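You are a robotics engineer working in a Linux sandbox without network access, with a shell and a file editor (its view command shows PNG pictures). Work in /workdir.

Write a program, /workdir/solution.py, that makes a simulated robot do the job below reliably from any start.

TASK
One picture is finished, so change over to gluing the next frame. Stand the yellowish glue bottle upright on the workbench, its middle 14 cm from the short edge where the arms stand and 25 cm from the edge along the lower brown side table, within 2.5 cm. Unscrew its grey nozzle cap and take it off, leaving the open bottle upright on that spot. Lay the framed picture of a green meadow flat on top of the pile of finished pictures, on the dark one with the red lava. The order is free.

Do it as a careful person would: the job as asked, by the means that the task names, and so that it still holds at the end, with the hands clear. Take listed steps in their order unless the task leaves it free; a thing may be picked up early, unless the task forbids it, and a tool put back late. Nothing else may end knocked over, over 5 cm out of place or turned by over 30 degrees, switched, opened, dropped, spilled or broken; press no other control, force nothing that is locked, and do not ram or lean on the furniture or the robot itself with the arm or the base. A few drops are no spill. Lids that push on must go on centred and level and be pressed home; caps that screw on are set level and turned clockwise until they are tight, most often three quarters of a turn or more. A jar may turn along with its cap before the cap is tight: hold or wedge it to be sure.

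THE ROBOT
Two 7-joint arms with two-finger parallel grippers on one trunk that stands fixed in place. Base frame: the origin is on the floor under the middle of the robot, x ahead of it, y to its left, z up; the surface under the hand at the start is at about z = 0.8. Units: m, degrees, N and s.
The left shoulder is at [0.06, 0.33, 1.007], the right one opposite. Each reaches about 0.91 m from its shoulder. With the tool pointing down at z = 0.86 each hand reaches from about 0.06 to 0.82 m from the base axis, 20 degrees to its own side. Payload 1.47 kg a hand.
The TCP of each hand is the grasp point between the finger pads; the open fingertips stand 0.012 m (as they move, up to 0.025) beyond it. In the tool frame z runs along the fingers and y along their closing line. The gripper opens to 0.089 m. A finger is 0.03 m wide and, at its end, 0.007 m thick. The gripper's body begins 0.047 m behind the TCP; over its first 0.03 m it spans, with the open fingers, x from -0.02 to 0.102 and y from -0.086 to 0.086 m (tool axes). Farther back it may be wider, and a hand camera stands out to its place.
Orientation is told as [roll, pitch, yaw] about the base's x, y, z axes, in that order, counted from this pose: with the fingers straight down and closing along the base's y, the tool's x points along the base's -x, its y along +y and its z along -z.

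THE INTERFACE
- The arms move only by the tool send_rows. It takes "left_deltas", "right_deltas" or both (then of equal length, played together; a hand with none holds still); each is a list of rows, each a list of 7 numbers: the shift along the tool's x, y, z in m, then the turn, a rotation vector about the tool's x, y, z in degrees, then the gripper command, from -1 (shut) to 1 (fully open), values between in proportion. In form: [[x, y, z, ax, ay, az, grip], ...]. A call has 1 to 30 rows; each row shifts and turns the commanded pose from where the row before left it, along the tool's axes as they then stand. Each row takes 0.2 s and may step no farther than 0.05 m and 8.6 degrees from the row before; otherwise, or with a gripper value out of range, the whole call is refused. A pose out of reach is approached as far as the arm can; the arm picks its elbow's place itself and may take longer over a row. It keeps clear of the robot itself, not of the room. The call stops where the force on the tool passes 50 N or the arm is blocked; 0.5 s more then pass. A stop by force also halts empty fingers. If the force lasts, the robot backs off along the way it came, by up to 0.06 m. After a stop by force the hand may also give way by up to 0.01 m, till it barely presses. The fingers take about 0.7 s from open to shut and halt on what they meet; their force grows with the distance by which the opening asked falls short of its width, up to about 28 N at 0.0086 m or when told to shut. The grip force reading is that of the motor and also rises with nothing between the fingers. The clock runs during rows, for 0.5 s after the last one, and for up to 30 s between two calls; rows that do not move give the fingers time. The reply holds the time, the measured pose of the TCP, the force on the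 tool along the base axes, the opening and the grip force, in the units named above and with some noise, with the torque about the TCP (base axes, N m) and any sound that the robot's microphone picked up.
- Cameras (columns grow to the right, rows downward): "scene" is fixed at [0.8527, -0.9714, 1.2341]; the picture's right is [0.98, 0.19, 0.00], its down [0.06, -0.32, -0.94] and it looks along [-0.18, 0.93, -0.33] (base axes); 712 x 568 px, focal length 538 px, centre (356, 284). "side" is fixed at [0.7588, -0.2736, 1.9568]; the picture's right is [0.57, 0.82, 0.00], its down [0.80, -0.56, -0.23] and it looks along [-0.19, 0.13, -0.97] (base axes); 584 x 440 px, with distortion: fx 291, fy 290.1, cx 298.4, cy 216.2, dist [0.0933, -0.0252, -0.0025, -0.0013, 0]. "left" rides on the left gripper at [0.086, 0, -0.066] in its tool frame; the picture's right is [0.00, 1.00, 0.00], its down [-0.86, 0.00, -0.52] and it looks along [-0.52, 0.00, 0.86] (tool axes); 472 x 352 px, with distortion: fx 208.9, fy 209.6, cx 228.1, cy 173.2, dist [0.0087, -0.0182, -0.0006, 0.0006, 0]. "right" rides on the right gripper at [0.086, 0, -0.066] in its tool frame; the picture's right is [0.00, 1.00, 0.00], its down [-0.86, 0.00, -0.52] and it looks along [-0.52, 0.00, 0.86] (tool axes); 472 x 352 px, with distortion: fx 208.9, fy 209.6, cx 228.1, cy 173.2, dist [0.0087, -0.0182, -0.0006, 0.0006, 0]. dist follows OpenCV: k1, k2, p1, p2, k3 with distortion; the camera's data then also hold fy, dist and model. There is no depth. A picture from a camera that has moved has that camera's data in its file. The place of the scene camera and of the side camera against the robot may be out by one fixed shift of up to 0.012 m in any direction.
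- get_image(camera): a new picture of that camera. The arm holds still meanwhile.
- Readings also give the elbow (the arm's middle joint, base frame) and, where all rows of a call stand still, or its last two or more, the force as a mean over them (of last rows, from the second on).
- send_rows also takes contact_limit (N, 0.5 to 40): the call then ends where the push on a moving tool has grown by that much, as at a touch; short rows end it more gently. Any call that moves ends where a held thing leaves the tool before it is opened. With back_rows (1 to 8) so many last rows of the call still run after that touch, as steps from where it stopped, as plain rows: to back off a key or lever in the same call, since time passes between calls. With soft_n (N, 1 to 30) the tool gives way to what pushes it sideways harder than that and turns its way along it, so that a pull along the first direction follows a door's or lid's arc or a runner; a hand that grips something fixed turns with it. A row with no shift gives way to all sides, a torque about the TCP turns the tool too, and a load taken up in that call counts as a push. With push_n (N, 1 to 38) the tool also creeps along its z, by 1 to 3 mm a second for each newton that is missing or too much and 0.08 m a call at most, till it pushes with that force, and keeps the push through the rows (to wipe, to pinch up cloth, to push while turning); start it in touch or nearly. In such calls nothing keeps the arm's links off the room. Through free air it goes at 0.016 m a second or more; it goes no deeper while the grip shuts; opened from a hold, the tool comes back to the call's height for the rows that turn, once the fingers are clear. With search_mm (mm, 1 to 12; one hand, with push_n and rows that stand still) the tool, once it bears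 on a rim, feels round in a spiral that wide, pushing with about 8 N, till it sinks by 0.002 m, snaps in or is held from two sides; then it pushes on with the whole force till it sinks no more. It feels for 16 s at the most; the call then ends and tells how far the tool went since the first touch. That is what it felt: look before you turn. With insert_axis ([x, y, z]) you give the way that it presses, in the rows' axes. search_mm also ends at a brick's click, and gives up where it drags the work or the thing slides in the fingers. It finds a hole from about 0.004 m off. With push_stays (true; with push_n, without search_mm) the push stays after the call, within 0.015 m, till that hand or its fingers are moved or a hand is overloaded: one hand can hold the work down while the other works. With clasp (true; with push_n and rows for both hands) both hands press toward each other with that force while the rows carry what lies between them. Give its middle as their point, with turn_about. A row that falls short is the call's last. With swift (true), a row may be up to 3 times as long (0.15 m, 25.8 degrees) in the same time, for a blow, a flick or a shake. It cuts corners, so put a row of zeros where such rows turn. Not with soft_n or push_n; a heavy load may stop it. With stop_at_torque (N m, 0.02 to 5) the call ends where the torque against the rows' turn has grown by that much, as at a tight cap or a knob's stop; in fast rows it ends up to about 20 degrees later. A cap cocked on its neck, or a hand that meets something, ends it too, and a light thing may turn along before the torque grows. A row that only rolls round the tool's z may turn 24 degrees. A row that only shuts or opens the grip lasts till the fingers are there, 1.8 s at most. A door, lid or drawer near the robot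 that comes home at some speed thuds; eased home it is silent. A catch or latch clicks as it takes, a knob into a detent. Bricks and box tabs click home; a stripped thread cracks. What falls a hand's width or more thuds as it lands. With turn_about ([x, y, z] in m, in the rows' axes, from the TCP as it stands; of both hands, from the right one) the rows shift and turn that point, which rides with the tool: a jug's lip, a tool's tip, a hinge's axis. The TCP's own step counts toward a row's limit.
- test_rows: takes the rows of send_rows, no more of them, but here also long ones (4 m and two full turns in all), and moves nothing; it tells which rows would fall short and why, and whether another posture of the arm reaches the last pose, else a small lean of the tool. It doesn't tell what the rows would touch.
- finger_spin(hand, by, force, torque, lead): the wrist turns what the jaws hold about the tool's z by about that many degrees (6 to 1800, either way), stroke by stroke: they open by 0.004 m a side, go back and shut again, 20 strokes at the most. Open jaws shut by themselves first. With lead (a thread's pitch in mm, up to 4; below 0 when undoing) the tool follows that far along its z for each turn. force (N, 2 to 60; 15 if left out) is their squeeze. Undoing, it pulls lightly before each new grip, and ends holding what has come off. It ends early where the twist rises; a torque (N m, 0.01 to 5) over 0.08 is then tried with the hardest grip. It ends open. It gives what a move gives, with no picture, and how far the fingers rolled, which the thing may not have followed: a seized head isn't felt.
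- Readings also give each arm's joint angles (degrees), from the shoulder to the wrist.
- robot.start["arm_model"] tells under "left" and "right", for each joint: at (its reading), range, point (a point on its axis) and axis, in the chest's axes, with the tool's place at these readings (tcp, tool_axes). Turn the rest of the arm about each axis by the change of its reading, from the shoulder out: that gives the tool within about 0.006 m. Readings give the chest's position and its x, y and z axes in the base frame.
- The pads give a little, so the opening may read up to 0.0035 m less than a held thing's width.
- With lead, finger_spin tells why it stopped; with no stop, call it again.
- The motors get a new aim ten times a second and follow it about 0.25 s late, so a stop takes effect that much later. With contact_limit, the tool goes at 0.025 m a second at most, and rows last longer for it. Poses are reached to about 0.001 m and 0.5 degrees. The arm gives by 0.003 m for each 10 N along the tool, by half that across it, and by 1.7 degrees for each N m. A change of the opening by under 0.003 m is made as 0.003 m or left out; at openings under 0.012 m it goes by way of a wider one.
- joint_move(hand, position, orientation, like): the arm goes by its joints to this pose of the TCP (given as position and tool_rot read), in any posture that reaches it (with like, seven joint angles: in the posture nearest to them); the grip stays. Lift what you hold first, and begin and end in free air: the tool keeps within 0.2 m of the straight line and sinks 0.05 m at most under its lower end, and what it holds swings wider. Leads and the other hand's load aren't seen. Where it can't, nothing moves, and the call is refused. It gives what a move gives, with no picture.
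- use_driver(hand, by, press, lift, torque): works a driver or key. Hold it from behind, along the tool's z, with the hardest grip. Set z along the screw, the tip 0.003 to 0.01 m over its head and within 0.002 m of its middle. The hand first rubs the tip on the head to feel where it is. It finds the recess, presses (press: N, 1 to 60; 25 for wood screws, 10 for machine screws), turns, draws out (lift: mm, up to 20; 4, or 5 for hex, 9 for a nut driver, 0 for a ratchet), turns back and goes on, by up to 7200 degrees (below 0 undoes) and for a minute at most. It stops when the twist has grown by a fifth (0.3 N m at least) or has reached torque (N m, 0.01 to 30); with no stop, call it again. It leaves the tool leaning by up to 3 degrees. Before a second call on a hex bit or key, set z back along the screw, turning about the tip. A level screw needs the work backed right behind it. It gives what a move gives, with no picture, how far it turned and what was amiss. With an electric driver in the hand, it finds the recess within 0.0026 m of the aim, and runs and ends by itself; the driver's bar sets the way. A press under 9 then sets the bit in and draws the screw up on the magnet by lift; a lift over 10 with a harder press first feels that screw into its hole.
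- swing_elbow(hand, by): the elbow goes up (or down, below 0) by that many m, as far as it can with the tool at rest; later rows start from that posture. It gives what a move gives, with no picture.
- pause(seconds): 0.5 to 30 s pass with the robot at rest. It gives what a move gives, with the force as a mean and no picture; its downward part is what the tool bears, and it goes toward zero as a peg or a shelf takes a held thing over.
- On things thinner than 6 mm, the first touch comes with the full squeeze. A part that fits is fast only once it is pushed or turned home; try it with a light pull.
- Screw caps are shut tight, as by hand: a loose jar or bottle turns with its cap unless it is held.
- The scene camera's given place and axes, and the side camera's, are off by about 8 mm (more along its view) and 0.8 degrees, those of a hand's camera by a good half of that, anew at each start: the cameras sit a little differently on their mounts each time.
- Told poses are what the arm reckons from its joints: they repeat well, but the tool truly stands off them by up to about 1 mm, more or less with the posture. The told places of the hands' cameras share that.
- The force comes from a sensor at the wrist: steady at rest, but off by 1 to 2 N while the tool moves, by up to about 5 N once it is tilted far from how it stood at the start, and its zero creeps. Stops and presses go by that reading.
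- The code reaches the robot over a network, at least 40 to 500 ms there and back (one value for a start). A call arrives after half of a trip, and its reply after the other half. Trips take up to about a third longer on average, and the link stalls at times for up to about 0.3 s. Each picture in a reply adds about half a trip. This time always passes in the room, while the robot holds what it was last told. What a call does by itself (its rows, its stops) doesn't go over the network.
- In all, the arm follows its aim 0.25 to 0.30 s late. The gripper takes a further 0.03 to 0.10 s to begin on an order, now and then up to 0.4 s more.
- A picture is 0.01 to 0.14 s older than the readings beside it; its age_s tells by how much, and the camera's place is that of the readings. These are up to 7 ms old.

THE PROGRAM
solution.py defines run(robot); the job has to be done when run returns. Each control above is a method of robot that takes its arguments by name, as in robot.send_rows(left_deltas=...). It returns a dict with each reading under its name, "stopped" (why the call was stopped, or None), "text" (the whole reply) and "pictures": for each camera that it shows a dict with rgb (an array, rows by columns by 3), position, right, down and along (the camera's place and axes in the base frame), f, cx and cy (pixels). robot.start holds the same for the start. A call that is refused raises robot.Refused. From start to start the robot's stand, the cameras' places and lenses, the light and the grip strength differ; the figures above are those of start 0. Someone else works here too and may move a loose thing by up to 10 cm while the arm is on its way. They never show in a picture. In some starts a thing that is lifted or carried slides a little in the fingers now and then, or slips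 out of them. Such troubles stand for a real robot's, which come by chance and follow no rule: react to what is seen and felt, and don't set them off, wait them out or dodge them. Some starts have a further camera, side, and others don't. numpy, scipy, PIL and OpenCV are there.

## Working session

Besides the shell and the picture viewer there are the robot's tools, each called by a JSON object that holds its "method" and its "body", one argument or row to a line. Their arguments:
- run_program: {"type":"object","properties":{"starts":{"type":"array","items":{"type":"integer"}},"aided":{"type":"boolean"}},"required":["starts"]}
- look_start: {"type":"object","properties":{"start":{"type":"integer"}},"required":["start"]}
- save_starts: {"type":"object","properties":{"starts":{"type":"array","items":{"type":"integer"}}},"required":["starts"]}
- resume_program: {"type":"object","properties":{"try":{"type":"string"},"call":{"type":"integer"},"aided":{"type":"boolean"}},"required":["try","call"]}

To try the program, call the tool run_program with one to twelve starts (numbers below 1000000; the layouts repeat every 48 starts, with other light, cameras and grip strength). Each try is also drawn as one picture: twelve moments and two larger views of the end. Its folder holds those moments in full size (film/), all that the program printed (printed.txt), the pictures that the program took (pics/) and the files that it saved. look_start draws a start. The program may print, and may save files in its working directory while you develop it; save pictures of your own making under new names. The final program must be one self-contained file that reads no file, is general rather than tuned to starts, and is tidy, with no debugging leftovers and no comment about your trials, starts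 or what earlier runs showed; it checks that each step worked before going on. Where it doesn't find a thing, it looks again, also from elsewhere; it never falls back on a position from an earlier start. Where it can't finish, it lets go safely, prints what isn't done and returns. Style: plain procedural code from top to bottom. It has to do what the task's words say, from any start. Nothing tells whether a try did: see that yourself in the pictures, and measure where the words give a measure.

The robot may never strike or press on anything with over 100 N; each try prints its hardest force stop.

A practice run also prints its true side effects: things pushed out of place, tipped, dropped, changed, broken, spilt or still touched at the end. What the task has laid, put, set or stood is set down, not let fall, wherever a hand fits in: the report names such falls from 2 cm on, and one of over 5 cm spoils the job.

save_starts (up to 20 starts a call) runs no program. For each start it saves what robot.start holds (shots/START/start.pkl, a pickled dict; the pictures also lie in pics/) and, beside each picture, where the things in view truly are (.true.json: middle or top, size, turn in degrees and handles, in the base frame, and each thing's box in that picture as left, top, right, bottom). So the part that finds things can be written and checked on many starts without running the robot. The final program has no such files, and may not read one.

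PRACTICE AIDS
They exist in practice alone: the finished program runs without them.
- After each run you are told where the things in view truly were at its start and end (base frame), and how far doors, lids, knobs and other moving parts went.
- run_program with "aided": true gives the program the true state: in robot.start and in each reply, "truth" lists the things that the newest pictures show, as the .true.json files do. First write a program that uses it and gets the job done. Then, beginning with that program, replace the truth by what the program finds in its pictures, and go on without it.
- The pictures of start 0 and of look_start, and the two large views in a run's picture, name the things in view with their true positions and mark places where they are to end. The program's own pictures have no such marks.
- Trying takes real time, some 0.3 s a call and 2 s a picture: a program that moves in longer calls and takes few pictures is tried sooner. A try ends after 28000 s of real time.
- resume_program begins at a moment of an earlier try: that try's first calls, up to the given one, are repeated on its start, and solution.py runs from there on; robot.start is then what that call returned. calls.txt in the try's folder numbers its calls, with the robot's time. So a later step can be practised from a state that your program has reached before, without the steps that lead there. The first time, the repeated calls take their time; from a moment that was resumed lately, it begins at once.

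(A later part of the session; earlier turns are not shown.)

```bash
cd /workdir; wc -l dev/main.py dev/wrap.py; cat dev/main.py
```

```text
  871 dev/main.py
   46 dev/wrap.py
  917 total
"""Change over to gluing the next frame.

The right hand takes the meadow picture by its near rail, lays it on the volcano picture and
pushes it home. The left hand stands the glue bottle on its spot and holds it there while the
right hand unscrews the cap and sets it down. Everything is found with the two hand cameras.
"""
import cv2
import numpy as np
from scipy.ndimage import map_coordinates, maximum_filter
from scipy.optimize import least_squares, minimize
from scipy.spatial.transform import Rotation

# The job and the things (m).
BENCH = 0.8                  # height of the workbench
FROM_NEAR_EDGE = 0.14        # the bottle's spot on it
FROM_SIDE_EDGE = 0.25
HALF_DEPTH = 0.1395          # a framed picture: half of its short side,
HALF_WIDTH = 0.178           # half of its long side,
THICK = 0.022                # its thickness
RAIL = 0.009                 # and the width of its black rail
RADIUS = 0.034               # the bottle: its radius,
HALF_HEIGHT = 0.066          # half of its height without the cap,
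NOZZLE_TIP = 0.196           # its height with the cap
COLLAR = 0.0295              # and the width of the cap's collar

# The hands (m, degrees).
OPEN = 0.089
PALM = 0.047                 # how far the palm lies behind the TCP
BITE = 0.008                 # how far the TCP goes in over a picture's edge
SKEW = 4                     # heading of that grip, against the picture
OVERHANG = 0.08              # the picture is laid this far short, as room for the lower finger
HOLD_HEADING = -20           # how the left hand holds the standing bottle
HOLD_PITCH = 10
CAP_HEADING = -110           # where the right hand's strokes on the cap begin

# Places to look from: hand, position of the TCP, heading and pitch of the fingers.
LEFT_REST = ("left", (0.55, 0.46, 1.24), -55, 36)
LEFT_NEAR = ("left", (0.40, 0.08, 1.20), 0, 65)
LEFT_FAR = ("left", (0.55, 0.22, 1.20), 0, 58)
LEFT_ACROSS = ("left", (0.60, 0.14, 1.20), -50, 40)
RIGHT_REST = ("right", (0.38, -0.50, 1.20), 50, 50)
RIGHT_NEAR = ("right", (0.33, -0.28, 1.20), 0, 80)
RIGHT_FAR = ("right", (0.62, -0.20, 1.20), 0, 50)
RIGHT_ACROSS = ("right", (0.60, -0.36, 1.20), 30, 48)

UP = np.array([0.0, 0.0, 1.0])
FINGERS_DOWN = np.diag([-1.0, 1.0, -1.0])

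state = {}


# ------------------------------------------------------------------ geometry

def unit(vector):
    return vector / np.linalg.norm(vector, axis=-1, keepdims=True)


def along(heading):
    """The level direction of a heading, or of each of several."""
    angle = np.radians(heading)
    return np.stack([np.cos(angle), np.sin(angle), 0 * angle], -1)


def heading_of(vector):
    return np.degrees(np.arctan2(vector[1], vector[0]))


def tilt_of(vector):
    """The angle of a unit vector from straight up."""
    return np.degrees(np.arccos(np.clip(vector[2], -1, 1)))


def wrap(angle, period=360):
    return (angle + period / 2) % period - period / 2


def turned(vector):
    """The matrix of a rotation vector in degrees."""
    return Rotation.from_rotvec(vector, degrees=True).as_matrix()


def twist_between(axes, other):
    return Rotation.from_matrix(axes.T @ other).as_rotvec(degrees=True)


def tool(heading, pitch):
    """Tool axes: the fingers point along the heading, pitched down, with the camera on top."""
    left = along(heading + 90)
    ahead = turned(pitch * left) @ along(heading)
    return np.stack([np.cross(ahead, left), -left, ahead], 1)


def edge_tool(heading, pitch):
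    """The same, rolled so that one finger lies above the other."""
    return tool(heading, pitch) @ turned(-90 * UP)


def grid(xs, ys, z):
    return np.stack(np.broadcast_arrays(xs[:, None], ys[None, :], z), -1)


# ------------------------------------------------------------------ moving

def act(control, **arguments):
    """Call a control of the robot, keep its readings and tell why it stopped, if it did."""
    state["reading"] = getattr(state["robot"], control)(**arguments)
    return state["reading"]["stopped"]


def read(hand, name):
    return np.array(state["reading"][f"{hand}_{name}"])


def pose(hand):
    rotation = Rotation.from_euler("xyz", read(hand, "tool_rot"), degrees=True)
    return read(hand, "position"), rotation.as_matrix() @ FINGERS_DOWN


def send(hand, rows, **limits):
    """Play rows of shifts and turns with the hand's present opening."""
    command = 2 * state["width"][hand] / OPEN - 1
    rows = [[*map(float, row), float(command)] for row in rows]
    for first in range(0, len(rows), 30):
        stopped = act("send_rows", **{f"{hand}_deltas": rows[first:first + 30]}, **limits)
        if stopped:
            return stopped
    return None


def grip(hand, width):
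    """Open or shut the fingers and give the opening that they reach."""
    state["width"][hand] = min(width, OPEN)
    send(hand, [np.zeros(6)])
    return float(read(hand, "opening"))


def holds(hand, width):
    return state["width"][hand] == 0 and abs(read(hand, "opening") - width) < 0.005


def move(hand, position=None, axes=None, width=None, step=0.03, turn=6.0, **limits):
    """Move the TCP in a straight line. Gives None, or the reason why it didn't get there."""
    start, start_axes = pose(hand)
    position = start if position is None else position
    axes = start_axes if axes is None else axes
    if width is not None:
        state["width"][hand] = width
    shift, twist = position - start, twist_between(start_axes, axes)
    count = int(max(np.linalg.norm(shift) / step, np.linalg.norm(twist) / turn)) + 1
    rows = [np.r_[shift @ start_axes @ turned(twist * i / count), twist] / count
            for i in range(count)]
    stopped = send(hand, rows, **limits)
    end, end_axes = pose(hand)
    short = np.linalg.norm(end - position) > 0.01 or np.linalg.norm(twist_between(end_axes, axes)) > 4
    return stopped or ("the arm fell short" if short else None)


def shift_by(hand, shift, **options):
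    return move(hand, pose(hand)[0] + shift, **options)


def roll(hand, degrees):
    """Roll the tool briskly about its z."""
    count = int(abs(degrees) / 24.001) + 1
    return send(hand, [[0, 0, 0, 0, 0, degrees / count]] * count)


def travel(hand, position, axes, like=None):
    """Go through free air by the joints, with the elbow up and the wrist unwound."""
    if like is None:
        heading = heading_of(axes[:, 1]) + 90
        like = [35, -10, -15, 105, -10, 60, wrap(25 + (heading if hand == "left" else -heading))]
    orientation = Rotation.from_matrix(axes @ FINGERS_DOWN).as_euler("xyz", degrees=True)
    stopped = act("joint_move", hand=hand, position=[float(v) for v in position],
                  orientation=orientation.tolist(), like=[float(v) for v in like])
    if stopped:
        raise RuntimeError(f"the {hand} arm was stopped on its way: {stopped}")


def go_to(station):
    hand, position, heading, pitch = station
    if np.linalg.norm(pose(hand)[0] - position) > 0.01:
        travel(hand, position, tool(heading, pitch))
    if state["width"][hand] < OPEN:
        grip(hand, OPEN)


def withdraw(hand):
    """Set down whatever the hand holds, let go of it and draw the hand back and up."""
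    position, axes = pose(hand)
    if state["width"][hand] == 0 and read(hand, "opening") > 0.004:
        move(hand, np.r_[position[:2], BENCH + 0.02], step=0.003, contact_limit=3)
    if pose(hand)[0][2] < BENCH + 0.2:
        grip(hand, read(hand, "opening") + 0.022)
        shift_by(hand, -0.07 * axes[:, 2], step=0.015)
        if abs(axes[2, 1]) > 0.7:
            shift_by(hand, 0.1 * UP, axes=edge_tool(heading_of(axes[:, 2]) - 20, 12))
        else:
            move(hand, np.r_[pose(hand)[0][:2], BENCH + 0.27])


def rest_hands():
    for station in (RIGHT_REST, LEFT_REST):
        withdraw(station[0])
        go_to(station)


# ------------------------------------------------------------------ cameras

def make_view(hand, picture):
    return dict(picture, hand=hand, position=np.array(picture["position"], float),
                axes=np.stack([picture["right"], picture["down"], picture["along"]], 1),
                dist=np.array(picture.get("dist", np.zeros(5)), float),
                fy=picture.get("fy", picture["f"]))


def snapshot(hand):
    return make_view(hand, state["robot"].get_image(camera=hand)["pictures"][hand])


def remounted(view, error):
    """The view, with its camera shifted and turned by the error of its mount."""
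    return dict(view, position=view["position"] + view["axes"] @ error[:3],
                axes=view["axes"] @ turned(error[3:]))


def sample(view, layer, points):
    """What a layer of the view shows at points in the room; 0 outside the picture."""
    local = (points - view["position"]) @ view["axes"]
    x, y = np.moveaxis(local[..., :2] / np.maximum(local[..., 2:], 1e-3), -1, 0)
    r2 = x * x + y * y
    k1, k2, p1, p2, k3 = view["dist"]
    gain = np.where(r2 < 2.5, 1 + r2 * (k1 + r2 * (k2 + r2 * k3)), 1e3)
    column = view["cx"] + view["f"] * (x * gain + 2 * p1 * x * y + p2 * (r2 + 2 * x * x))
    row = view["cy"] + view["fy"] * (y * gain + 2 * p2 * x * y + p1 * (r2 + 2 * y * y))
    return map_coordinates(view[layer], [row, column], order=1)


def features(view):
    """Feature points of a view, as directions from its camera, and their descriptors."""
    grey = cv2.cvtColor(view["rgb"], cv2.COLOR_RGB2GRAY)
    sift = cv2.SIFT_create(contrastThreshold=0.015, enable_precise_upscale=True)
    points, descriptors = sift.detectAndCompute(grey, None)
    lens = np.array([[view["f"], 0, view["cx"]], [0, view["fy"], view["cy"]], [0, 0, 1]])
    flat = cv2.undistortPoints(np.array([[p.pt] for p in points]), lens, view["dist"])[:, 0]
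    return unit(np.c_[flat, np.ones(len(flat))]), descriptors


def ray_miss(a, b, rays_a, rays_b):
    """The angle by which pairs of rays from two views miss, and the height where they cross."""
    rays_a, rays_b = rays_a @ a["axes"].T, rays_b @ b["axes"].T
    normal = np.cross(rays_a, rays_b)
    square = (normal ** 2).sum(1) + 1e-12
    base = b["position"] - a["position"]
    far_a = (np.cross(base, rays_b) * normal).sum(1) / square
    far_b = (np.cross(base, rays_a) * normal).sum(1) / square
    miss = normal @ base / np.sqrt(square) / (np.hypot(far_a, far_b) + 1e-9)
    return miss, a["position"][2] + far_a * rays_a[:, 2]


def calibrate(views):
    """Find the errors of both hand cameras' mounts from features that the views share."""
    found = [features(view) for view in views]
    pairs = []
    for i, (rays_i, marks_i) in enumerate(found):
        for j, (rays_j, marks_j) in enumerate(found[:i]):
            matches = [best for best, second in cv2.BFMatcher().knnMatch(marks_i, marks_j, k=2)
                       if best.distance < 0.75 * second.distance]
            a = rays_i[[match.queryIdx for match in matches]]
            b = rays_j[[match.trainIdx for match in matches]]
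            miss, height = ray_miss(views[i], views[j], a, b)
            good = (abs(miss) < 0.04) & (abs(height - BENCH - 0.03) < 0.1)
            pairs.append((i, j, a[good], b[good]))

    def mounts(errors):
        return dict(zip(("left", "right"), errors.reshape(2, 6) * np.repeat([0.008, 0.9], 3)))

    def misses(errors):
        moved = [remounted(view, mounts(errors)[view["hand"]]) for view in views]
        return np.concatenate([ray_miss(moved[i], moved[j], a, b)[0] / 0.002
                               for i, j, a, b in pairs] + [errors])

    errors = least_squares(misses, np.zeros(12), loss="soft_l1").x
    state["mount"] = mounts(least_squares(misses, errors, loss="cauchy").x)


def tinted(view):
    """Add as layers what the gripper leaves free, its brightness and its red and blue tints."""
    rgb = cv2.GaussianBlur(view["rgb"].astype(np.float32), (0, 0), 0.6) + 4
    rows, columns = np.indices(rgb.shape[:2])
    down, right = (rows - view["cy"]) / view["fy"], (columns - view["cx"]) / view["f"]
    free = (down < 0.13) | ((abs(right) < 0.28) & (down < 0.7))
    return dict(view, free=1.0 * free, light=rgb.max(2) * free,
                reddish=np.log(rgb[..., 0] / rgb[..., 1]), bluish=np.log(rgb[..., 2] / rgb[..., 1]))


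def learn_bench_tint(views):
    """Each camera's tint of the bench under the hands serves as its white."""
    points = grid(np.arange(0.35, 0.6, 0.005), np.arange(-0.3, 0.35, 0.005), BENCH)
    state["white"] = {}
    for hand in ("left", "right"):
        own = [tinted(view) for view in views if view["hand"] == hand]
        light, red, blue = (np.array([sample(view, layer, points) for view in own])
                            for layer in ("light", "reddish", "bluish"))
        good = (light > 90) & (light < 254)
        state["white"][hand] = np.median(red[good]), np.median(blue[good])


def prepared(view):
    """The view with its mount corrected and with a layer for each colour that is looked for."""
    view = tinted(remounted(view, state["mount"][view["hand"]]))
    white = state["white"][view["hand"]]
    red, blue, lit = view["reddish"] - white[0], view["bluish"] - white[1], view["light"] > 60
    view["bench"] = 1.0 * (lit & (abs(red) < 0.07) & (abs(blue) < 0.1))
    view["green"] = 1.0 * (lit & (red < -0.1) & (red > -0.9) & (blue < -0.25))
    view["lava"] = 1.0 * (lit & (red > 0.4) & (blue > -0.3))
    view["yellow"] = np.clip((-blue - 0.04) / 0.12, 0, 1) * (lit & (abs(red) < 0.08) & (blue > -0.5))
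    view["purple"] = np.clip((blue - 0.1) / 0.25, 0, 1) * (lit & (abs(red + 0.02) < 0.12))
    return view


def look(hand):
    return prepared(snapshot(hand))


def look_from(*stations):
    views = []
    for station in stations:
        go_to(station)
        views.append(look(station[0]))
    return views


def survey():
    """Look over the bench from several places and calibrate the cameras with these views."""
    views = [make_view(hand, picture) for hand, picture in state["robot"].start["pictures"].items()
             if hand in ("left", "right")]
    for station in (RIGHT_NEAR, RIGHT_REST, RIGHT_ACROSS, LEFT_REST, LEFT_FAR, LEFT_ACROSS, RIGHT_FAR):
        go_to(station)
        views.append(snapshot(station[0]))
    calibrate(views)
    learn_bench_tint(views)
    return [prepared(view) for view in views[-7:]]


def search(what, find, views, *rounds):
    """Find a thing in the views; failing that, look again from each round of stations."""
    found = find(views) if views else None
    for stations in rounds:
        if found is None:
            found = find(look_from(*stations))
    if found is None:
        raise RuntimeError(f"{what} can't be found")
    return found


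def climb(score, steps):
    """The change, from no change on, that gives the highest score."""
    change = np.zeros(len(steps))
    for scale in (1, 0.4):
        simplex = change + np.vstack([0 * change, np.eye(len(steps)) * scale])
        change = minimize(lambda x: -score(x * steps), change, method="Nelder-Mead",
                          options=dict(initial_simplex=simplex, xatol=0.02, fatol=1e-4)).x
< truncated lines 368-554 >
...  return middles[best] + change[:3], unit(axes[best] + change[3:] @ sideways)

    found = placed(climb(lambda c: sum(bottle_match(views, *placed(c))) - (c[2] / 0.05) ** 2,
                         np.repeat([0.004, 0.05], (3, 2))))
    return found if min(bottle_match(views, *found)) > 0.2 else None


def find_bottle(views):
    """The middle and the axis of the capped bottle, which may lie or stand on the bench."""
    fits = []
    for z, axes in ((RADIUS, along(np.arange(0, 360, 5.0))), (HALF_HEIGHT + 0.088, UP[None])):
        plane = grid(np.arange(0.12, 0.95, 0.002), np.arange(-0.5, 0.55, 0.002), BENCH + z)
        purple = np.mean([sample(view, "purple", plane) for view in views], 0)
        thin = cv2.GaussianBlur(purple, (0, 0), 1.5) - cv2.GaussianBlur(purple, (0, 0), 5)
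        nozzles = plane[(thin == maximum_filter(thin, 3)) & (thin > 0.06)]
        fits.append(fit_bottle(views, nozzles[:, None] - 0.088 * axes, axes))
    return max(filter(None, fits), key=lambda fit: sum(bottle_match(views, *fit)), default=None)


def sight_held_bottle():
    """Look down from three sides with the right hand on the bottle that the left one holds."""
    position, axes = pose("left")
    travel("right", np.r_[position[:2], BENCH + 0.31], tool(CAP_HEADING + 180, 90))
    views = [look("right")]
    for _ in range(2):
        roll("right", 90)
        views.append(look("right"))
    slides = np.arange(-0.03, 0.031, 0.005)
    middles = position + grid(slides, slides, 0.0)[..., [0, 2, 1]] @ axes.T
    leans = np.array([turned(angle * axes[:, 1]) @ UP for angle in range(-30, 31, 5)])
    return fit_bottle(views, middles[..., None, :], leans), views


# ------------------------------------------------------------------ the picture

def near_edge(picture, inward=0.0, up=0.0):
    """A point at the middle of a picture's near rail, measured from its upper outer edge."""
    top, axes = picture
    return top + axes @ [inward - HALF_DEPTH, 0, up]


def lift_meadow(meadow, volcano):
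    """Slip the right hand's fingers over and under the near rail, shut them and lift."""
    axes = meadow[1]
    hold = near_edge(meadow, BITE, -THICK / 2)
    slanted = axes @ edge_tool(SKEW, 22)
    ready = hold - 0.055 * slanted[:, 2]
    if hold[2] < BENCH + 0.045:
        raise RuntimeError("the meadow picture lies too low to get a finger under it")
    go_to(LEFT_REST)
    travel("right", ready + 0.15 * UP, slanted, like=[50, 55, -10, 75, -110, 40, 45])
    for position in (ready, hold):
        view = look("left")
        if has_moved(view, meadow, "green") or has_moved(view, volcano, "lava"):
            return False
        if move("right", position, slanted, width=0.05, contact_limit=4):
            return False
    move("right", hold + 0.012 * UP, axes @ edge_tool(SKEW, 16), width=0.036, step=0.004)
    move("right", hold + 0.025 * UP, axes @ edge_tool(SKEW, 9), width=0.0, step=0.003)
    height = max(hold[2] + 0.025, volcano[0][2] + THICK / 2 + 0.023)
    stopped = move("right", np.r_[hold[:2], height], edge_tool(heading_of(axes[:, 0]) + SKEW, 0),
                   step=0.005, turn=2)
    return not stopped and holds("right", THICK)


def lay_meadow(volcano):
    """Carry the held picture low over to the pile, lower it till it rests and let go."""
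    goal = near_edge(volcano, BITE - OVERHANG, THICK / 2)
    level = edge_tool(heading_of(volcano[1][:, 0]) + SKEW, 0)
    stopped = move("right", np.r_[goal[:2], pose("right")[0][2]], level, step=0.015, turn=2)
    if stopped or not holds("right", THICK):
        return
    move("right", goal - 0.008 * UP, step=0.002, contact_limit=2)
    if pose("right")[0][2] < goal[2] + 0.015:
        move("right", goal, width=0.036)
        shift_by("right", -0.03 * level[:, 2], step=0.01)


def push_meadow(meadow, volcano):
    """Push the overhanging picture home with both fingertips."""
    start, end = (tool(heading_of(picture[1][:, 0]), 45) for picture in (meadow, volcano))
    behind = near_edge(meadow, -0.045, -0.013)
    travel("right", behind + 0.12 * UP, start, like=[20, 35, -15, 100, 0, -15, 10])
    if not (move("right", behind + 0.04 * UP, width=OPEN) or move("right", behind, contact_limit=5)):
        move("right", near_edge(meadow, -0.02, -0.013), step=0.005)
        move("right", near_edge(volcano, -0.019, THICK - 0.013), end, step=0.005, contact_limit=15)


def offset_on_pile(meadow, volcano):
    """How far the meadow lies beyond and beside the volcano's middle; None if it isn't on it."""
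    beyond, beside, above = (meadow[0] - volcano[0]) @ volcano[1]
    askew = wrap(heading_of(meadow[1][:, 0]) - heading_of(volcano[1][:, 0]), 180)
    flat = abs(above - THICK) < 0.01 and tilt_of(meadow[1][:, 2]) < 4 and abs(askew) < 12
    return (beyond, beside) if flat else None


def stack_meadow(views):
    """Lay the meadow on the volcano, and look after each step at what is left to do."""
    volcano = None
    for _ in range(7):
        meadow = locate_picture("green", views)
        if volcano is None or np.linalg.norm(meadow[0] - volcano[0]) > 0.33:
            volcano = locate_picture("lava", views)
        offset = offset_on_pile(meadow, volcano)
        if offset and offset[0] > -0.012 and np.hypot(*offset) < 0.03:
            return
        if offset and abs(offset[1]) < 0.012 - 0.2 * offset[0]:
            push_meadow(meadow, volcano)
        elif lift_meadow(meadow, volcano):
            lay_meadow(volcano)
        withdraw("right")
        views = look_from(RIGHT_FAR, LEFT_REST, LEFT_FAR, LEFT_ACROSS)
    raise RuntimeError("the meadow picture doesn't come to lie on the volcano picture")


# ------------------------------------------------------------------ the bottle

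def grasp_lying(hand, middle, axis):
    """Take the lying bottle from above, after a close look, with the camera toward its cap."""
    axes = tool(heading_of(axis), 90 + HOLD_PITCH)
    travel(hand, middle + axes @ [0.03, 0, -0.19], axes)
    views = [look(hand)]
    move(hand, middle + axes @ [0.02, 0, -0.1], width=OPEN)
    views.append(look(hand))
    found = find_bottle(views)
    if not found or np.linalg.norm(found[0] - middle) > 0.03 or min(bottle_match(views[1:], *found)) < 0.2:
        return False
    middle, axis = found
    rise = 90 - tilt_of(axis)
    axes = tool(heading_of(axis), 90 + HOLD_PITCH - (rise if abs(rise) > 6 else 0))
    hold = middle + 0.005 * axis
    hold[2] = BENCH + RADIUS + 0.004 if hold[2] < BENCH + RADIUS + 0.008 else hold[2]
    if move(hand, hold - 0.06 * axes[:, 2], axes) or move(hand, hold, step=0.01, contact_limit=5):
        return False
    grip(hand, 0)
    return holds(hand, 2 * RADIUS)


def grasp_standing(middle):
    """Close the left hand round the middle of the standing bottle."""
    axes = tool(HOLD_HEADING, HOLD_PITCH)
    hold = np.r_[middle[:2], BENCH + HALF_HEIGHT] - 0.006 * along(HOLD_HEADING)
    if np.linalg.norm(pose("left")[0] - hold) > 0.04:
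        travel("left", hold - 0.09 * axes[:, 2] + 0.2 * UP, axes, like=[83, 30, -20, 119, -123, 52, 159])
        move("left", hold - 0.09 * axes[:, 2] + 0.02 * UP)
    if move("left", hold, axes, step=0.01, contact_limit=5):
        return False
    grip("left", 0)
    return holds("left", 2 * RADIUS)


def carry(hand, spot):
    """Carry the held bottle low to over the spot, and turn the hand to its holding heading."""
    position, axes = pose(hand)
    start = position + 0.04 * UP
    end = spot + (0.08 if axes[2, 2] < -0.5 else 0.1) * UP
    swing = wrap(HOLD_HEADING - heading_of(axes[:, 1]) - 90)
    wrist = read(hand, "joint angles")[6] * (1 if hand == "left" else -1)
    swing = min(swing + np.array([-360, 0, 360]), key=lambda angle: abs(wrist + angle))
    for part in (0, 1) if abs(swing) < 120 else (0, 0.5, 1):
        if move(hand, start + part * (end - start), turned(part * swing * UP) @ axes):
            return False
    return holds(hand, 2 * RADIUS)


def set_upright(spot):
    """Turn the held bottle upright, see how it sits in the hand, and stand it on the spot."""
    for pitch in (55, HOLD_PITCH) if pose("left")[1][2, 2] < -0.5 else ():
        if move("left", spot + 0.09 * UP, tool(HOLD_HEADING, pitch), turn=4):
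            return False
    position, axes = pose("left")
    middle, axis = sight_held_bottle()[0] or (position, UP)
    if not holds("left", 2 * RADIUS):
        return False
    lean = np.cross(axis, UP) @ along(HOLD_HEADING + 90)
    righted = turned(np.clip(np.degrees(lean) if abs(lean) > 0.08 else 0, -7, 35) * along(HOLD_HEADING + 90))
    standing = spot + HALF_HEIGHT * UP + righted @ (position - middle)
    if move("left", standing + 0.01 * UP, righted @ axes, step=0.01):
        return False
    if not move("left", standing - 0.02 * UP, step=0.002, contact_limit=3):
        return False
    grip("left", OPEN)
    return True


def stand_bottle(spot):
    """Stand the bottle on the spot and keep hold of it. Gives its middle and views from above."""
    for _ in range(7):
        rest_hands()
        middle, axis = search("the glue bottle", find_bottle, (), (RIGHT_REST, LEFT_NEAR),
                              (RIGHT_NEAR, LEFT_REST), (LEFT_FAR, RIGHT_ACROSS))
        go_to(RIGHT_REST)
        if tilt_of(axis) < 45:
            held = grasp_standing(middle)
        elif np.linalg.norm(middle[:2] - [0.06, 0.33]) < 0.68:
            held = grasp_lying("left", middle, axis)
        else:
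            go_to(LEFT_REST)
            if grasp_lying("right", middle, axis):
                carry("right", spot + [-0.02, 0.03, 0])
            continue
        if held and carry("left", spot) and set_upright(spot) and grasp_standing(spot):
            found, views = sight_held_bottle()
            if found and tilt_of(found[1]) < 10 and np.linalg.norm((found[0] - spot)[:2]) < 0.012:
                return found[0] + 0.09 * (found[1] - UP), views
    raise RuntimeError("the bottle doesn't come to stand on its spot")


# ------------------------------------------------------------------ the cap

def free_place(views, middle):
    """A bare place on the bench beside the bottle, away from the hand that holds it."""
    disc = np.vstack([radius * along(np.arange(0, 360, 15.0)) for radius in (0.01, 0.03, 0.05)])
    places = np.r_[middle[:2], BENCH] + 0.13 * along(HOLD_HEADING + np.array([15.0, -10, 40, -35]))
    bare = [np.max([sample(view, "bench", place + disc) for view in views], 0).mean() for place in places]
    return places[np.argmax(np.minimum(bare, 0.95))]


def seat_on_cap(middle, wrist):
    """Unwind the open right hand and lower it round the cap, till its palm touches the nozzle."""
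    touch = np.r_[middle[:2], BENCH + NOZZLE_TIP - PALM]
    roll("right", wrist - read("right", "joint angles")[6])
    move("right", np.r_[middle[:2], min(pose("right")[0][2], touch[2] + 0.04)],
         tool(CAP_HEADING, 90), width=0.055)
    touched = move("right", touch - 0.008 * UP, step=0.003, contact_limit=2)
    if not touched or pose("right")[0][2] > touch[2] + 0.012:
        raise RuntimeError("the cap isn't where it was seen")
    shift_by("right", 0.002 * UP)


def loosen_cap(middle, wrist):
    """Break the cap loose with brisk strokes; where the fingers slip, bear down on it as well."""
    for press in (0, 0.010, 0.013, 0.015, 0.015, 0.015, 0.015, 0.015):
        seat_on_cap(middle, wrist)
        send("right", [[0, 0, press / 3, 0, 0, 0]] * 3)
        grip("right", 0)
        if not holds("right", COLLAR):
            raise RuntimeError("the fingers don't meet the cap's collar")
        before = read("right", "moment")[2]
        stopped = send("right", [[0, 0, -0.0002, 0, 0, -24]] * 6 + [[0, 0, 0, 0, 0, -3]] * 4)
        loose = not stopped and abs(read("right", "moment")[2] - before) < 0.15
        grip("right", 0.055)
        send("right", [[0, 0, -press - 0.003, 0, 0, 0]])
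        if loose:
            return
    raise RuntimeError("the cap doesn't come loose")


def unscrew_cap(middle):
    """Spin the cap off its thread and lift it clear of the neck."""
    wrist = read("right", "joint angles")[6]
    loosen_cap(middle, wrist)
    for _ in range(5):
        seat_on_cap(middle, wrist)
        stopped = act("finger_spin", hand="right", by=-600, force=22, lead=-3, torque=1.0)
        if stopped and "come off" in stopped:
            grip("right", 0)
            resisted = shift_by("right", 0.03 * UP, step=0.005, contact_limit=5)
            if not (resisted and holds("right", COLLAR)):
                roll("right", wrist - 90 - read("right", "joint angles")[6])
                return
        grip("right", 0.055)
        shift_by("right", 0.003 * UP)
    raise RuntimeError("the cap doesn't come off its thread")


def put_cap_down(place):
    """Stand the held cap on the bench."""
    height = pose("right")[0][2]
    stopped = (move("right", place + (height - BENCH) * UP, tool(CAP_HEADING + 90, 90))
               or move("right", place + 0.05 * UP))
    if not stopped and holds("right", COLLAR):
        move("right", place + 0.02 * UP, step=0.002, contact_limit=2)
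        grip("right", 0.05)
    withdraw("right")


def check_open_bottle(spot):
    """Make sure by two views that the bottle stands on the spot without its cap."""
    views = look_from(RIGHT_REST, LEFT_NEAR)
    offsets = np.arange(-0.06, 0.061, 0.002)
    middles = spot + grid(offsets, offsets, HALF_HEIGHT).reshape(-1, 3)
    glue, cap = bottle_match(views, middles, np.broadcast_to(UP, middles.shape))
    best = np.argmax(glue)
    if glue[best] < 0.3 or np.linalg.norm((middles[best] - spot)[:2]) > 0.025:
        raise RuntimeError("the bottle isn't seen standing on its spot")
    if cap[best] > 0.25:
        raise RuntimeError("the cap is still on the bottle")


def open_bottle(views):
    """Stand the bottle on its spot, take its cap off and leave it there."""
    spot = search("the bench's corner", find_spot, views[:1], (RIGHT_NEAR,), (RIGHT_REST, LEFT_NEAR))
    middle, views = stand_bottle(spot)
    unscrew_cap(middle)
    put_cap_down(free_place(views, middle))
    grip("left", OPEN)
    rest_hands()
    check_open_bottle(spot)


# ------------------------------------------------------------------ the job

def attempt(robot, what, step, *arguments):
    try:
        step(*arguments)
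    except (RuntimeError, robot.Refused) as trouble:
        print(f"Not done: {what} ({trouble})")
        return False
    return True


def run(robot):
    state.update(robot=robot, reading=robot.start, width={"left": OPEN, "right": OPEN})
    views = survey()
    done = []
    for what, step in (("laying the meadow picture on the pile", stack_meadow),
                       ("standing the bottle on its spot and opening it", open_bottle)):
        done.append(attempt(robot, what, step, views))
        done.append(attempt(robot, "drawing the hands clear", rest_hands))
    if all(done):
        print("Done: the meadow picture lies on the pile and the open bottle stands on its spot.")
```

```bash
cd /workdir; cat dev/wrap.py; ls runs | tail -8; ls runs/019_start4
```

```text
# ======== development logging only
import pickle as _pk, time as _tm, sys as _sys
np.set_printoptions(precision=4, suppress=True, linewidth=250)
_log = open("log.txt", "w")
_T = {}
def _p(*a): print(*a, file=_log, flush=True)
def _truth(r):
    for t in r.get("truth", []):
        if "centre" in t and "yaw" in t:
            k = (t["centre"], t["yaw"], t.get("tilt"))
            if t["name"] in _T and k != _T[t["name"]] or t["name"] not in _T and t["name"] in ("glue bottle", "nozzle cap", "framed meadow picture", "framed volcano picture"): _p("        >", t["name"], k)
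            _T[t["name"]] = k
_shots = []
class _Proxy:
    def __init__(s, r): s.r = r; s.start = r.start; s.Refused = r.Refused; s.n = 0; _truth(r.start)
    def __getattr__(s, name):
        def call(**kw):
            who = [f.f_code.co_name for f in (_sys._getframe(i) for i in range(1, 6)) if f.f_code.co_name not in ("act", "send", "move", "shift_by", "snapshot", "look", "travel", "grip", "go_to", "roll")][0]
            try: r = getattr(s.r, name)(**kw)
            except s.Refused as e: _p("REFUSED", name, who, kw, e); raise
            s.n += 1
            if name == "get_image":
                _truth(r); _shots.append((s.n, who, kw["camera"], r["pictures"][kw["camera"]], dict(_T))); _p(s.n, who, "image", kw["camera"], "#%d" % (len(_shots) - 1))
            else:
                h = kw.get("hand") or ("left" if "left_deltas" in kw else "right")
                _p(s.n, who, name[:5], h[0], "t%.0f" % r["clock"], r[h + "_position"], r[h + "_tool_rot"], "F", r[h + "_force"], "M", r[h + "_moment"], "o", r[h + "_opening"], r[h + "_grasp_force"], "q", [round(q) for q in r[h + "_joint angles"]], ("STOP " + r["stopped"][:70]) if r["stopped"] else "", " ".join(l for l in r["text"].split("\n") if l.startswith(("fingers rolled", "sound", "heard"))))
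                _truth(r)
            return r
        return call
def _watch(name, show):
    f = globals()[name]
    def g(*a, **k):
        t = _tm.time(); r = f(*a, **k); _p("    =", name, show(r, *a), "%.1fs" % (_tm.time() - t)); return r
    globals()[name] = g
_watch("find_picture", lambda r, v, c: (c, r and (r[0] - 0.011 * UP, round(heading_of(r[1][:, 0]) - 90, 1), round(tilt_of(r[1][:, 2]), 1), np.array([rail_contrast([w], *r) for w in v]).round(2))))
_watch("has_moved", lambda r, v, p, c: (c, r, round(rail_contrast([v], *p), 2)))
_watch("fit_bottle", lambda r, v, *a: r and (r[0], round(heading_of(r[1])), round(tilt_of(r[1]), 1), np.array([bottle_match([w], *r) for w in v]).round(2).tolist()))
_watch("find_spot", lambda r, v: r)
_watch("free_place", lambda r, *a: r)
_watch("calibrate", lambda r, v: [np.r_[m[:3] * 1000, m[3:]].round(1).tolist() for m in state["mount"].values()])
_run = run
def run(robot):
    try: _run(_Proxy(robot))
    finally: _pk.dump(dict(shots=_shots, start=robot.start, mount=state.get("mount"), white=state.get("white")), open("shots.pkl", "wb"))
013_start3
014_start3
015_start4
016_start4
017_start4
018_start4
019_start0
019_start4
calls.txt
film
film.png
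log.txt
pics
printed.txt
shots.pkl
solution.py
```

```bash
cd /workdir; sed -n 366,556p dev/main.py
```

```text
def biggest_patch(mask):
    count, labels, stats, _ = cv2.connectedComponentsWithStats(mask.astype(np.uint8))
    if count < 2:
        return np.zeros(mask.shape, bool)
    return labels == 1 + np.argmax(stats[1:, cv2.CC_STAT_AREA])


# ------------------------------------------------------------------ finding the spot

def straight_edge(run, offset):
    """Slope and intercept of the line that most outline points lie on, and their number."""
    best = (0.0, 0.0, 0)
    for slope in np.arange(-0.2, 0.2, 0.004):
        rest = offset - slope * run
        near = abs(rest[:, None] - rest[None, :]) < 0.003
        members = near[np.argmax(near.sum(1))]
        if members.sum() > max(best[2], 2):
            best = (*np.polyfit(run[members], offset[members], 1), members.sum())
    return best


def spot_in(view):
    """The bottle's spot, measured from the bench's near edge and its edge at the side table."""
    xs, ys = np.arange(0.05, 0.7, 0.002), np.arange(-0.8, 0.1, 0.002)
    points = grid(xs, ys, BENCH)
    light, top = sample(view, "light", points), sample(view, "bench", points) > 0.5
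    if top.sum() < 5000:
        return None
    top &= light > 0.7 * np.percentile(light[top], 75)
    top = biggest_patch(cv2.morphologyEx(top.astype(np.uint8), cv2.MORPH_OPEN, np.ones((5, 5))))
    free = cv2.erode(sample(view, "free", points), np.ones((7, 7)), borderValue=0) > 0.5
    lines = []
    for mask, inside, run, offset in ((top, free, ys, xs), (top.T, free.T, xs, ys)):
        first = mask.argmax(0)
        real = mask.any(0) & inside[first, np.arange(len(run))]
        if real.sum() < 60:
            return None
        lines.append(straight_edge(run[real], offset[first[real]] - 0.001))
    (near_slope, near_x, near_count), (side_slope, side_y, side_count) = lines
    if min(near_count, side_count) < 60 or abs(near_slope + side_slope) > 0.05:
        return None
    x, y = np.linalg.solve([[1, -near_slope], [-side_slope, 1]],
                           [near_x + FROM_NEAR_EDGE * np.hypot(1, near_slope),
                            side_y + FROM_SIDE_EDGE * np.hypot(1, side_slope)])
    return np.array([x, y, BENCH])


def find_spot(views):
    spots = [spot for spot in map(spot_in, views) if spot is not None]
    return np.median(spots, 0) if spots else None


# ------------------------------------------------------------------ finding the pictures

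def colour_middle(views, colour):
    """Roughly where the biggest patch of a colour lies on the bench."""
    points = grid(np.arange(0.2, 1.15, 0.005), np.arange(-0.5, 0.55, 0.005), BENCH + 0.08)
    shown = np.max([sample(view, colour, points) for view in views], 0) > 0.5
    patch = shown & biggest_patch(cv2.dilate(shown.astype(np.uint8), np.ones((3, 3))))
    return points[patch].mean(0) if patch.sum() > 80 else None


def outline():
    """Points round a framed picture's top, in its own axes, and their outward normals."""
    points, normals = [], []
    for heading, out, wide in ((0, HALF_DEPTH, HALF_WIDTH), (90, HALF_WIDTH, HALF_DEPTH)):
        for normal in (along(heading), -along(heading)):
            steps = np.linspace(0.015 - wide, wide - 0.015, int(wide / 0.004))
            points.append(normal * out + np.outer(steps, np.cross(UP, normal)))
            normals.append(np.tile(normal, (len(steps), 1)))
    return np.vstack(points), np.vstack(normals)


def rail_contrast(views, top, axes):
    """How well the views show a dark rail, inside and outside, round a picture placed so."""
    points, normals = outline()
    points, normals = top + points @ axes.T, normals @ axes.T
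    brighter = np.array([-normals, normals]) * 0.0025
    scores = []
    for view in views:
        facing = ((view["position"] - points) * normals).sum(1, keepdims=True) > 0
        edges = np.array([points - RAIL * normals, points - facing * THICK * axes[:, 2]])
        light, dark = sample(view, "light", np.array([edges + brighter, edges - brighter]))
        scores.append(np.tanh((light - dark) / 70) * (light * dark > 0))
    return np.mean(scores)


def search_rail(views, seed, heights, cell=0.003):
    """The level place near the seed whose outline best follows the edges in the views."""
    span = np.arange(-0.37, 0.37, cell)
    size = int(np.hypot(HALF_DEPTH, HALF_WIDTH) / cell) + 2
    points, normals = outline()
    stencils = {}
    for heading in range(-90, 90, 2):
        axes = turned(heading * UP)
        stencils[heading] = np.zeros((2 * size + 1, 2 * size + 1, 2), np.float32)
        for inset, sign in ((0, 1), (RAIL, -1)):
            i, j, _ = (np.round((points - inset * normals) @ axes.T / cell).astype(int) + size).T
            stencils[heading][i, j] += sign * (normals @ axes.T)[:, :2]
    best = (-np.inf,)
    for z in heights:
        plane = grid(seed[0] + span, seed[1] + span, z)
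        slopes = np.zeros((len(span), len(span), 2), np.float32)
        for view in views:
            free = cv2.erode(sample(view, "free", plane), np.ones((5, 5))) > 0.99
            slope = np.stack(np.gradient(sample(view, "light", plane)), -1) * free[..., None]
            slopes += slope / (np.linalg.norm(slope, axis=-1, keepdims=True) + 12)
        for heading, stencil in stencils.items():
            _, score, _, (j, i) = cv2.minMaxLoc(cv2.matchTemplate(slopes, stencil, cv2.TM_CCORR))
            if score > best[0]:
                best = (score, plane[i + size, j + size], heading)
    return best[1], turned(best[2] * UP)


def find_picture(views, colour):
    """The middle of the top of the picture with that colour, and its axes.

    Their x runs along the picture's short side, away from the robot, and their z is its normal.
    """
    seed = colour_middle(views, colour)
    if seed is None:
        return None
    ring = seed + 0.2 * along(np.arange(0, 360, 10.0))
    views = sorted(views, key=lambda view: np.linalg.norm(view["position"] - seed)
                   - 2 * sample(view, "free", ring).mean())[:3]
    top, axes = search_rail(views, seed, BENCH + np.arange(THICK, 0.13, THICK / 2))
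    change = climb(lambda c: rail_contrast(views, top + c[:3], turned(c[3:]) @ axes)
                   - 0.004 * np.hypot(c[3], c[4]), np.repeat([0.003, 1.0], 3))
    top, axes = top + change[:3], turned(change[3:]) @ axes
    if rail_contrast(views, top, axes) < 0.2:
        return None
    return top, axes if tilt_of(axes[:, 2]) > 2.5 else turned(heading_of(axes[:, 0]) * UP)


def locate_picture(colour, views=()):
    return search(f"the {colour} picture", lambda views: find_picture(views, colour), views,
                  (LEFT_ACROSS, RIGHT_ACROSS, RIGHT_FAR), (LEFT_FAR, LEFT_NEAR, LEFT_REST, RIGHT_FAR))


def has_moved(view, picture, colour):
    """Whether the view clearly shows the picture somewhere else than where it was."""
    top, axes = picture
    seed = colour_middle([view], colour)
    if seed is None or tilt_of(axes[:, 2]) > 1:
        return False
    now, now_axes = search_rail([view], seed, [top[2]])
    return (np.linalg.norm(now - top) > 0.01
            and rail_contrast([view], now, now_axes) > rail_contrast([view], top, axes) + 0.05)


# ------------------------------------------------------------------ finding the bottle

def bottle_match(views, middle, axis):
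    """How well the views show the yellow glue and the purple nozzle of a bottle placed so."""
    middle, axis = middle[..., None, :], axis[..., None, :]
    body = middle + axis * np.linspace(-0.05, 0.025, 6)[:, None]
    nozzle = middle + axis * np.linspace(0.076, 0.112, 7)[:, None]
    ends = middle + axis * np.array([[0.06], [0.122]])
    glue = cap = 0
    for view in views:
        across = unit(np.cross(axis, middle - view["position"]))

        def flanks(layer, line, offset):
            return (sample(view, layer, line + across * offset)
                    + sample(view, layer, line - across * offset)).mean(-1) / 2

        glue += (flanks("yellow", body, 0.012) + flanks("yellow", body, 0.026)
                 + flanks("yellow", body, 0.030) - flanks("yellow", body, 0.034)
                 - 2 * flanks("yellow", body, 0.040)) / 3
        cap += (flanks("purple", nozzle, 0.0015) - flanks("purple", nozzle, 0.010)
                - 0.2 * flanks("purple", ends, 0.0))
    return glue / len(views), cap / len(views)


def fit_bottle(views, middles, axes):
    """The capped bottle's middle and axis, refined from the best of the guesses, or None."""
    middles, axes = (array.reshape(-1, 3) for array in np.broadcast_arrays(middles, axes))
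    if not len(middles):
        return None
    best = np.argmax(np.minimum(*bottle_match(views, middles, axes)))
    sideways = np.linalg.svd(axes[best][None])[2][1:]

    def placed(change):
        return middles[best] + change[:3], unit(axes[best] + change[3:] @ sideways)

    found = placed(climb(lambda c: sum(bottle_match(views, *placed(c))) - (c[2] / 0.05) ** 2,
                         np.repeat([0.004, 0.05], (3, 2))))
    return found if min(bottle_match(views, *found)) > 0.2 else None
```

```bash
cd /workdir; grep -n "=\|>" runs/019_start4/log.txt | grep -v "meadow\|volcano" | cut -c1-220 | head -70
```

```text
1:        > glue bottle ([0.375, 0.146, 0.834], -26.0, 90)
4:        > nozzle cap ([0.415, 0.229, 0.834], -26.0, 90)
8:        > board offcut ([0.369, -0.493, 0.776], -90.0, 0)
9:        > board offcut ([0.443, -0.383, 0.801], -90.0, 0)
10:        > board offcut ([0.369, -0.493, 0.776], -90.0, 0)
13:        > board offcut ([0.443, -0.383, 0.801], -90.0, 0)
23:    = calibrate [[-0.7, -2.3, 9.4, -0.1, -0.1, -0.2], [0.4, 3.6, -0.5, -0.0, 0.2, -0.1]] 1.7s
24:    = find_picture ('green', (array([0.6786, 0.1909, 0.8789]), np.float64(-89.8), np.float64(0.0), array([0.02, 0.  , 0.46, 0.48, 0.61, 0.24, 0.27], dtype=float32))) 3.4s
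25:    = find_picture ('lava', (array([ 0.8276, -0.1989,  0.8773]), np.float64(-86.0), np.float64(0.0), array([0.  , 0.12, 0.48, 0.27, 0.11, 0.38, 0.48], dtype=float32))) 3.5s
29:    = has_moved ('green', np.False_, np.float32(0.47)) 0.4s
30:    = has_moved ('lava', np.False_, np.float32(0.27)) 0.3s
33:    = has_moved ('green', np.False_, np.float32(0.46)) 0.4s
34:    = has_moved ('lava', np.False_, np.float32(0.27)) 0.3s
44:        > board offcut ([0.369, -0.493, 0.776], -90.0, 0)
47:        > board offcut ([0.443, -0.383, 0.801], -90.0, 0)
48:        > board offcut ([0.369, -0.493, 0.776], -90.0, 0)
50:        > board offcut ([0.443, -0.383, 0.801], -90.0, 0)
51:        > board offcut ([0.369, -0.493, 0.776], -90.0, 0)
53:        > board offcut ([0.443, -0.383, 0.801], -90.0, 0)
54:        > board offcut ([0.369, -0.493, 0.776], -90.0, 0)
56:        > board offcut ([0.443, -0.383, 0.801], -90.0, 0)
57:        > board offcut ([0.369, -0.493, 0.776], -90.0, 0)
59:        > board offcut ([0.443, -0.383, 0.801], -90.0, 0)
60:        > board offcut ([0.369, -0.493, 0.776], -90.0, 0)
62:        > board offcut ([0.443, -0.383, 0.801], -90.0, 0)
63:        > board offcut ([0.369, -0.493, 0.776], -90.0, 0)
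72:    = find_picture ('green', (array([ 0.7555, -0.2019,  0.9001]), np.float64(-85.9), np.float64(0.0), array([0.44, 0.3 , 0.27, 0.49], dtype=float32))) 3.4s
74:        > board offcut ([0.443, -0.383, 0.801], -90.0, 0)
76:        > board offcut ([0.369, -0.493, 0.776], -90.0, 0)
78:        > board offcut ([0.443, -0.383, 0.801], -90.0, 0)
79:        > board offcut ([0.369, -0.493, 0.776], -90.0, 0)
81:        > board offcut ([0.443, -0.383, 0.801], -90.0, 0)
82:        > board offcut ([0.369, -0.493, 0.776], -90.0, 0)
85:        > board offcut ([0.443, -0.383, 0.801], -90.0, 0)
97:    = find_picture ('green', (array([ 0.8275, -0.1973,  0.8998]), np.float64(-86.0), np.float64(0.0), array([0.63, 0.33, 0.14, 0.53], dtype=float32))) 3.5s
99:        > board offcut ([0.369, -0.493, 0.776], -90.0, 0)
101:        > board offcut ([0.443, -0.383, 0.801], -90.0, 0)
102:        > board offcut ([0.369, -0.493, 0.776], -90.0, 0)
103:    = find_spot [ 0.3442 -0.1678  0.8   ] 0.0s
104:        > board offcut ([0.443, -0.383, 0.801], -90.0, 0)
105:        > board offcut ([0.369, -0.493, 0.776], -90.0, 0)
108:        > board offcut ([0.443, -0.383, 0.801], -90.0, 0)
109:        > board offcut ([0.369, -0.493, 0.776], -90.0, 0)
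110:        > board offcut ([0.443, -0.383, 0.801], -90.0, 0)
111:        > board offcut ([0.369, -0.493, 0.776], -90.0, 0)
113:    = fit_bottle (array([0.3759, 0.1477, 0.8307]), 66, np.float64(91.1), [[0.8100000023841858, 0.0], [0.800000011920929, 0.6100000143051147]]) 0.4s
114:    = fit_bottle None 0.4s
116:        > board offcut ([0.443, -0.383, 0.801], -90.0, 0)
117:        > board offcut ([0.369, -0.493, 0.776], -90.0, 0)
118:        > board offcut ([0.443, -0.383, 0.801], -90.0, 0)
119:        > board offcut ([0.369, -0.493, 0.776], -90.0, 0)
122:        > board offcut ([0.443, -0.383, 0.801], -90.0, 0)
123:        > board offcut ([0.369, -0.493, 0.776], -90.0, 0)
124:        > board offcut ([0.443, -0.383, 0.801], -90.0, 0)
125:        > board offcut ([0.369, -0.493, 0.776], -90.0, 0)
127:    = fit_bottle (array([0.374 , 0.1464, 0.8368]), 65, np.float64(88.8), [[0.9200000166893005, 0.8700000047683716], [0.9599999785423279, 0.8899999856948853]]) 0.3s
128:    = fit_bottle None 0.3s
130:        > board offcut ([0.443, -0.383, 0.801], -90.0, 0)
131:        > board offcut ([0.369, -0.493, 0.776], -90.0, 0)
133:        > board offcut ([0.443, -0.383, 0.801], -90.0, 0)
134:        > board offcut ([0.369, -0.493, 0.776], -90.0, 0)
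136:        > glue bottle ([0.374, 0.146, 0.834], -25.0, 90)
137:        > nozzle cap ([0.413, 0.229, 0.834], -25.0, 90)
138:        > board offcut ([0.443, -0.383, 0.801], -90.0, 0)
139:        > board offcut ([0.369, -0.493, 0.776], -90.0, 0)
141:        > glue bottle ([0.374, 0.146, 0.873], -25.0, 90)
142:        > nozzle cap ([0.413, 0.229, 0.873], -25.0, 90)
143:        > board offcut ([0.443, -0.383, 0.801], -90.0, 0)
144:        > board offcut ([0.369, -0.493, 0.776], -90.0, 0)
146:        > glue bottle ([0.34, -0.167, 0.876], -111.0, 90)
```

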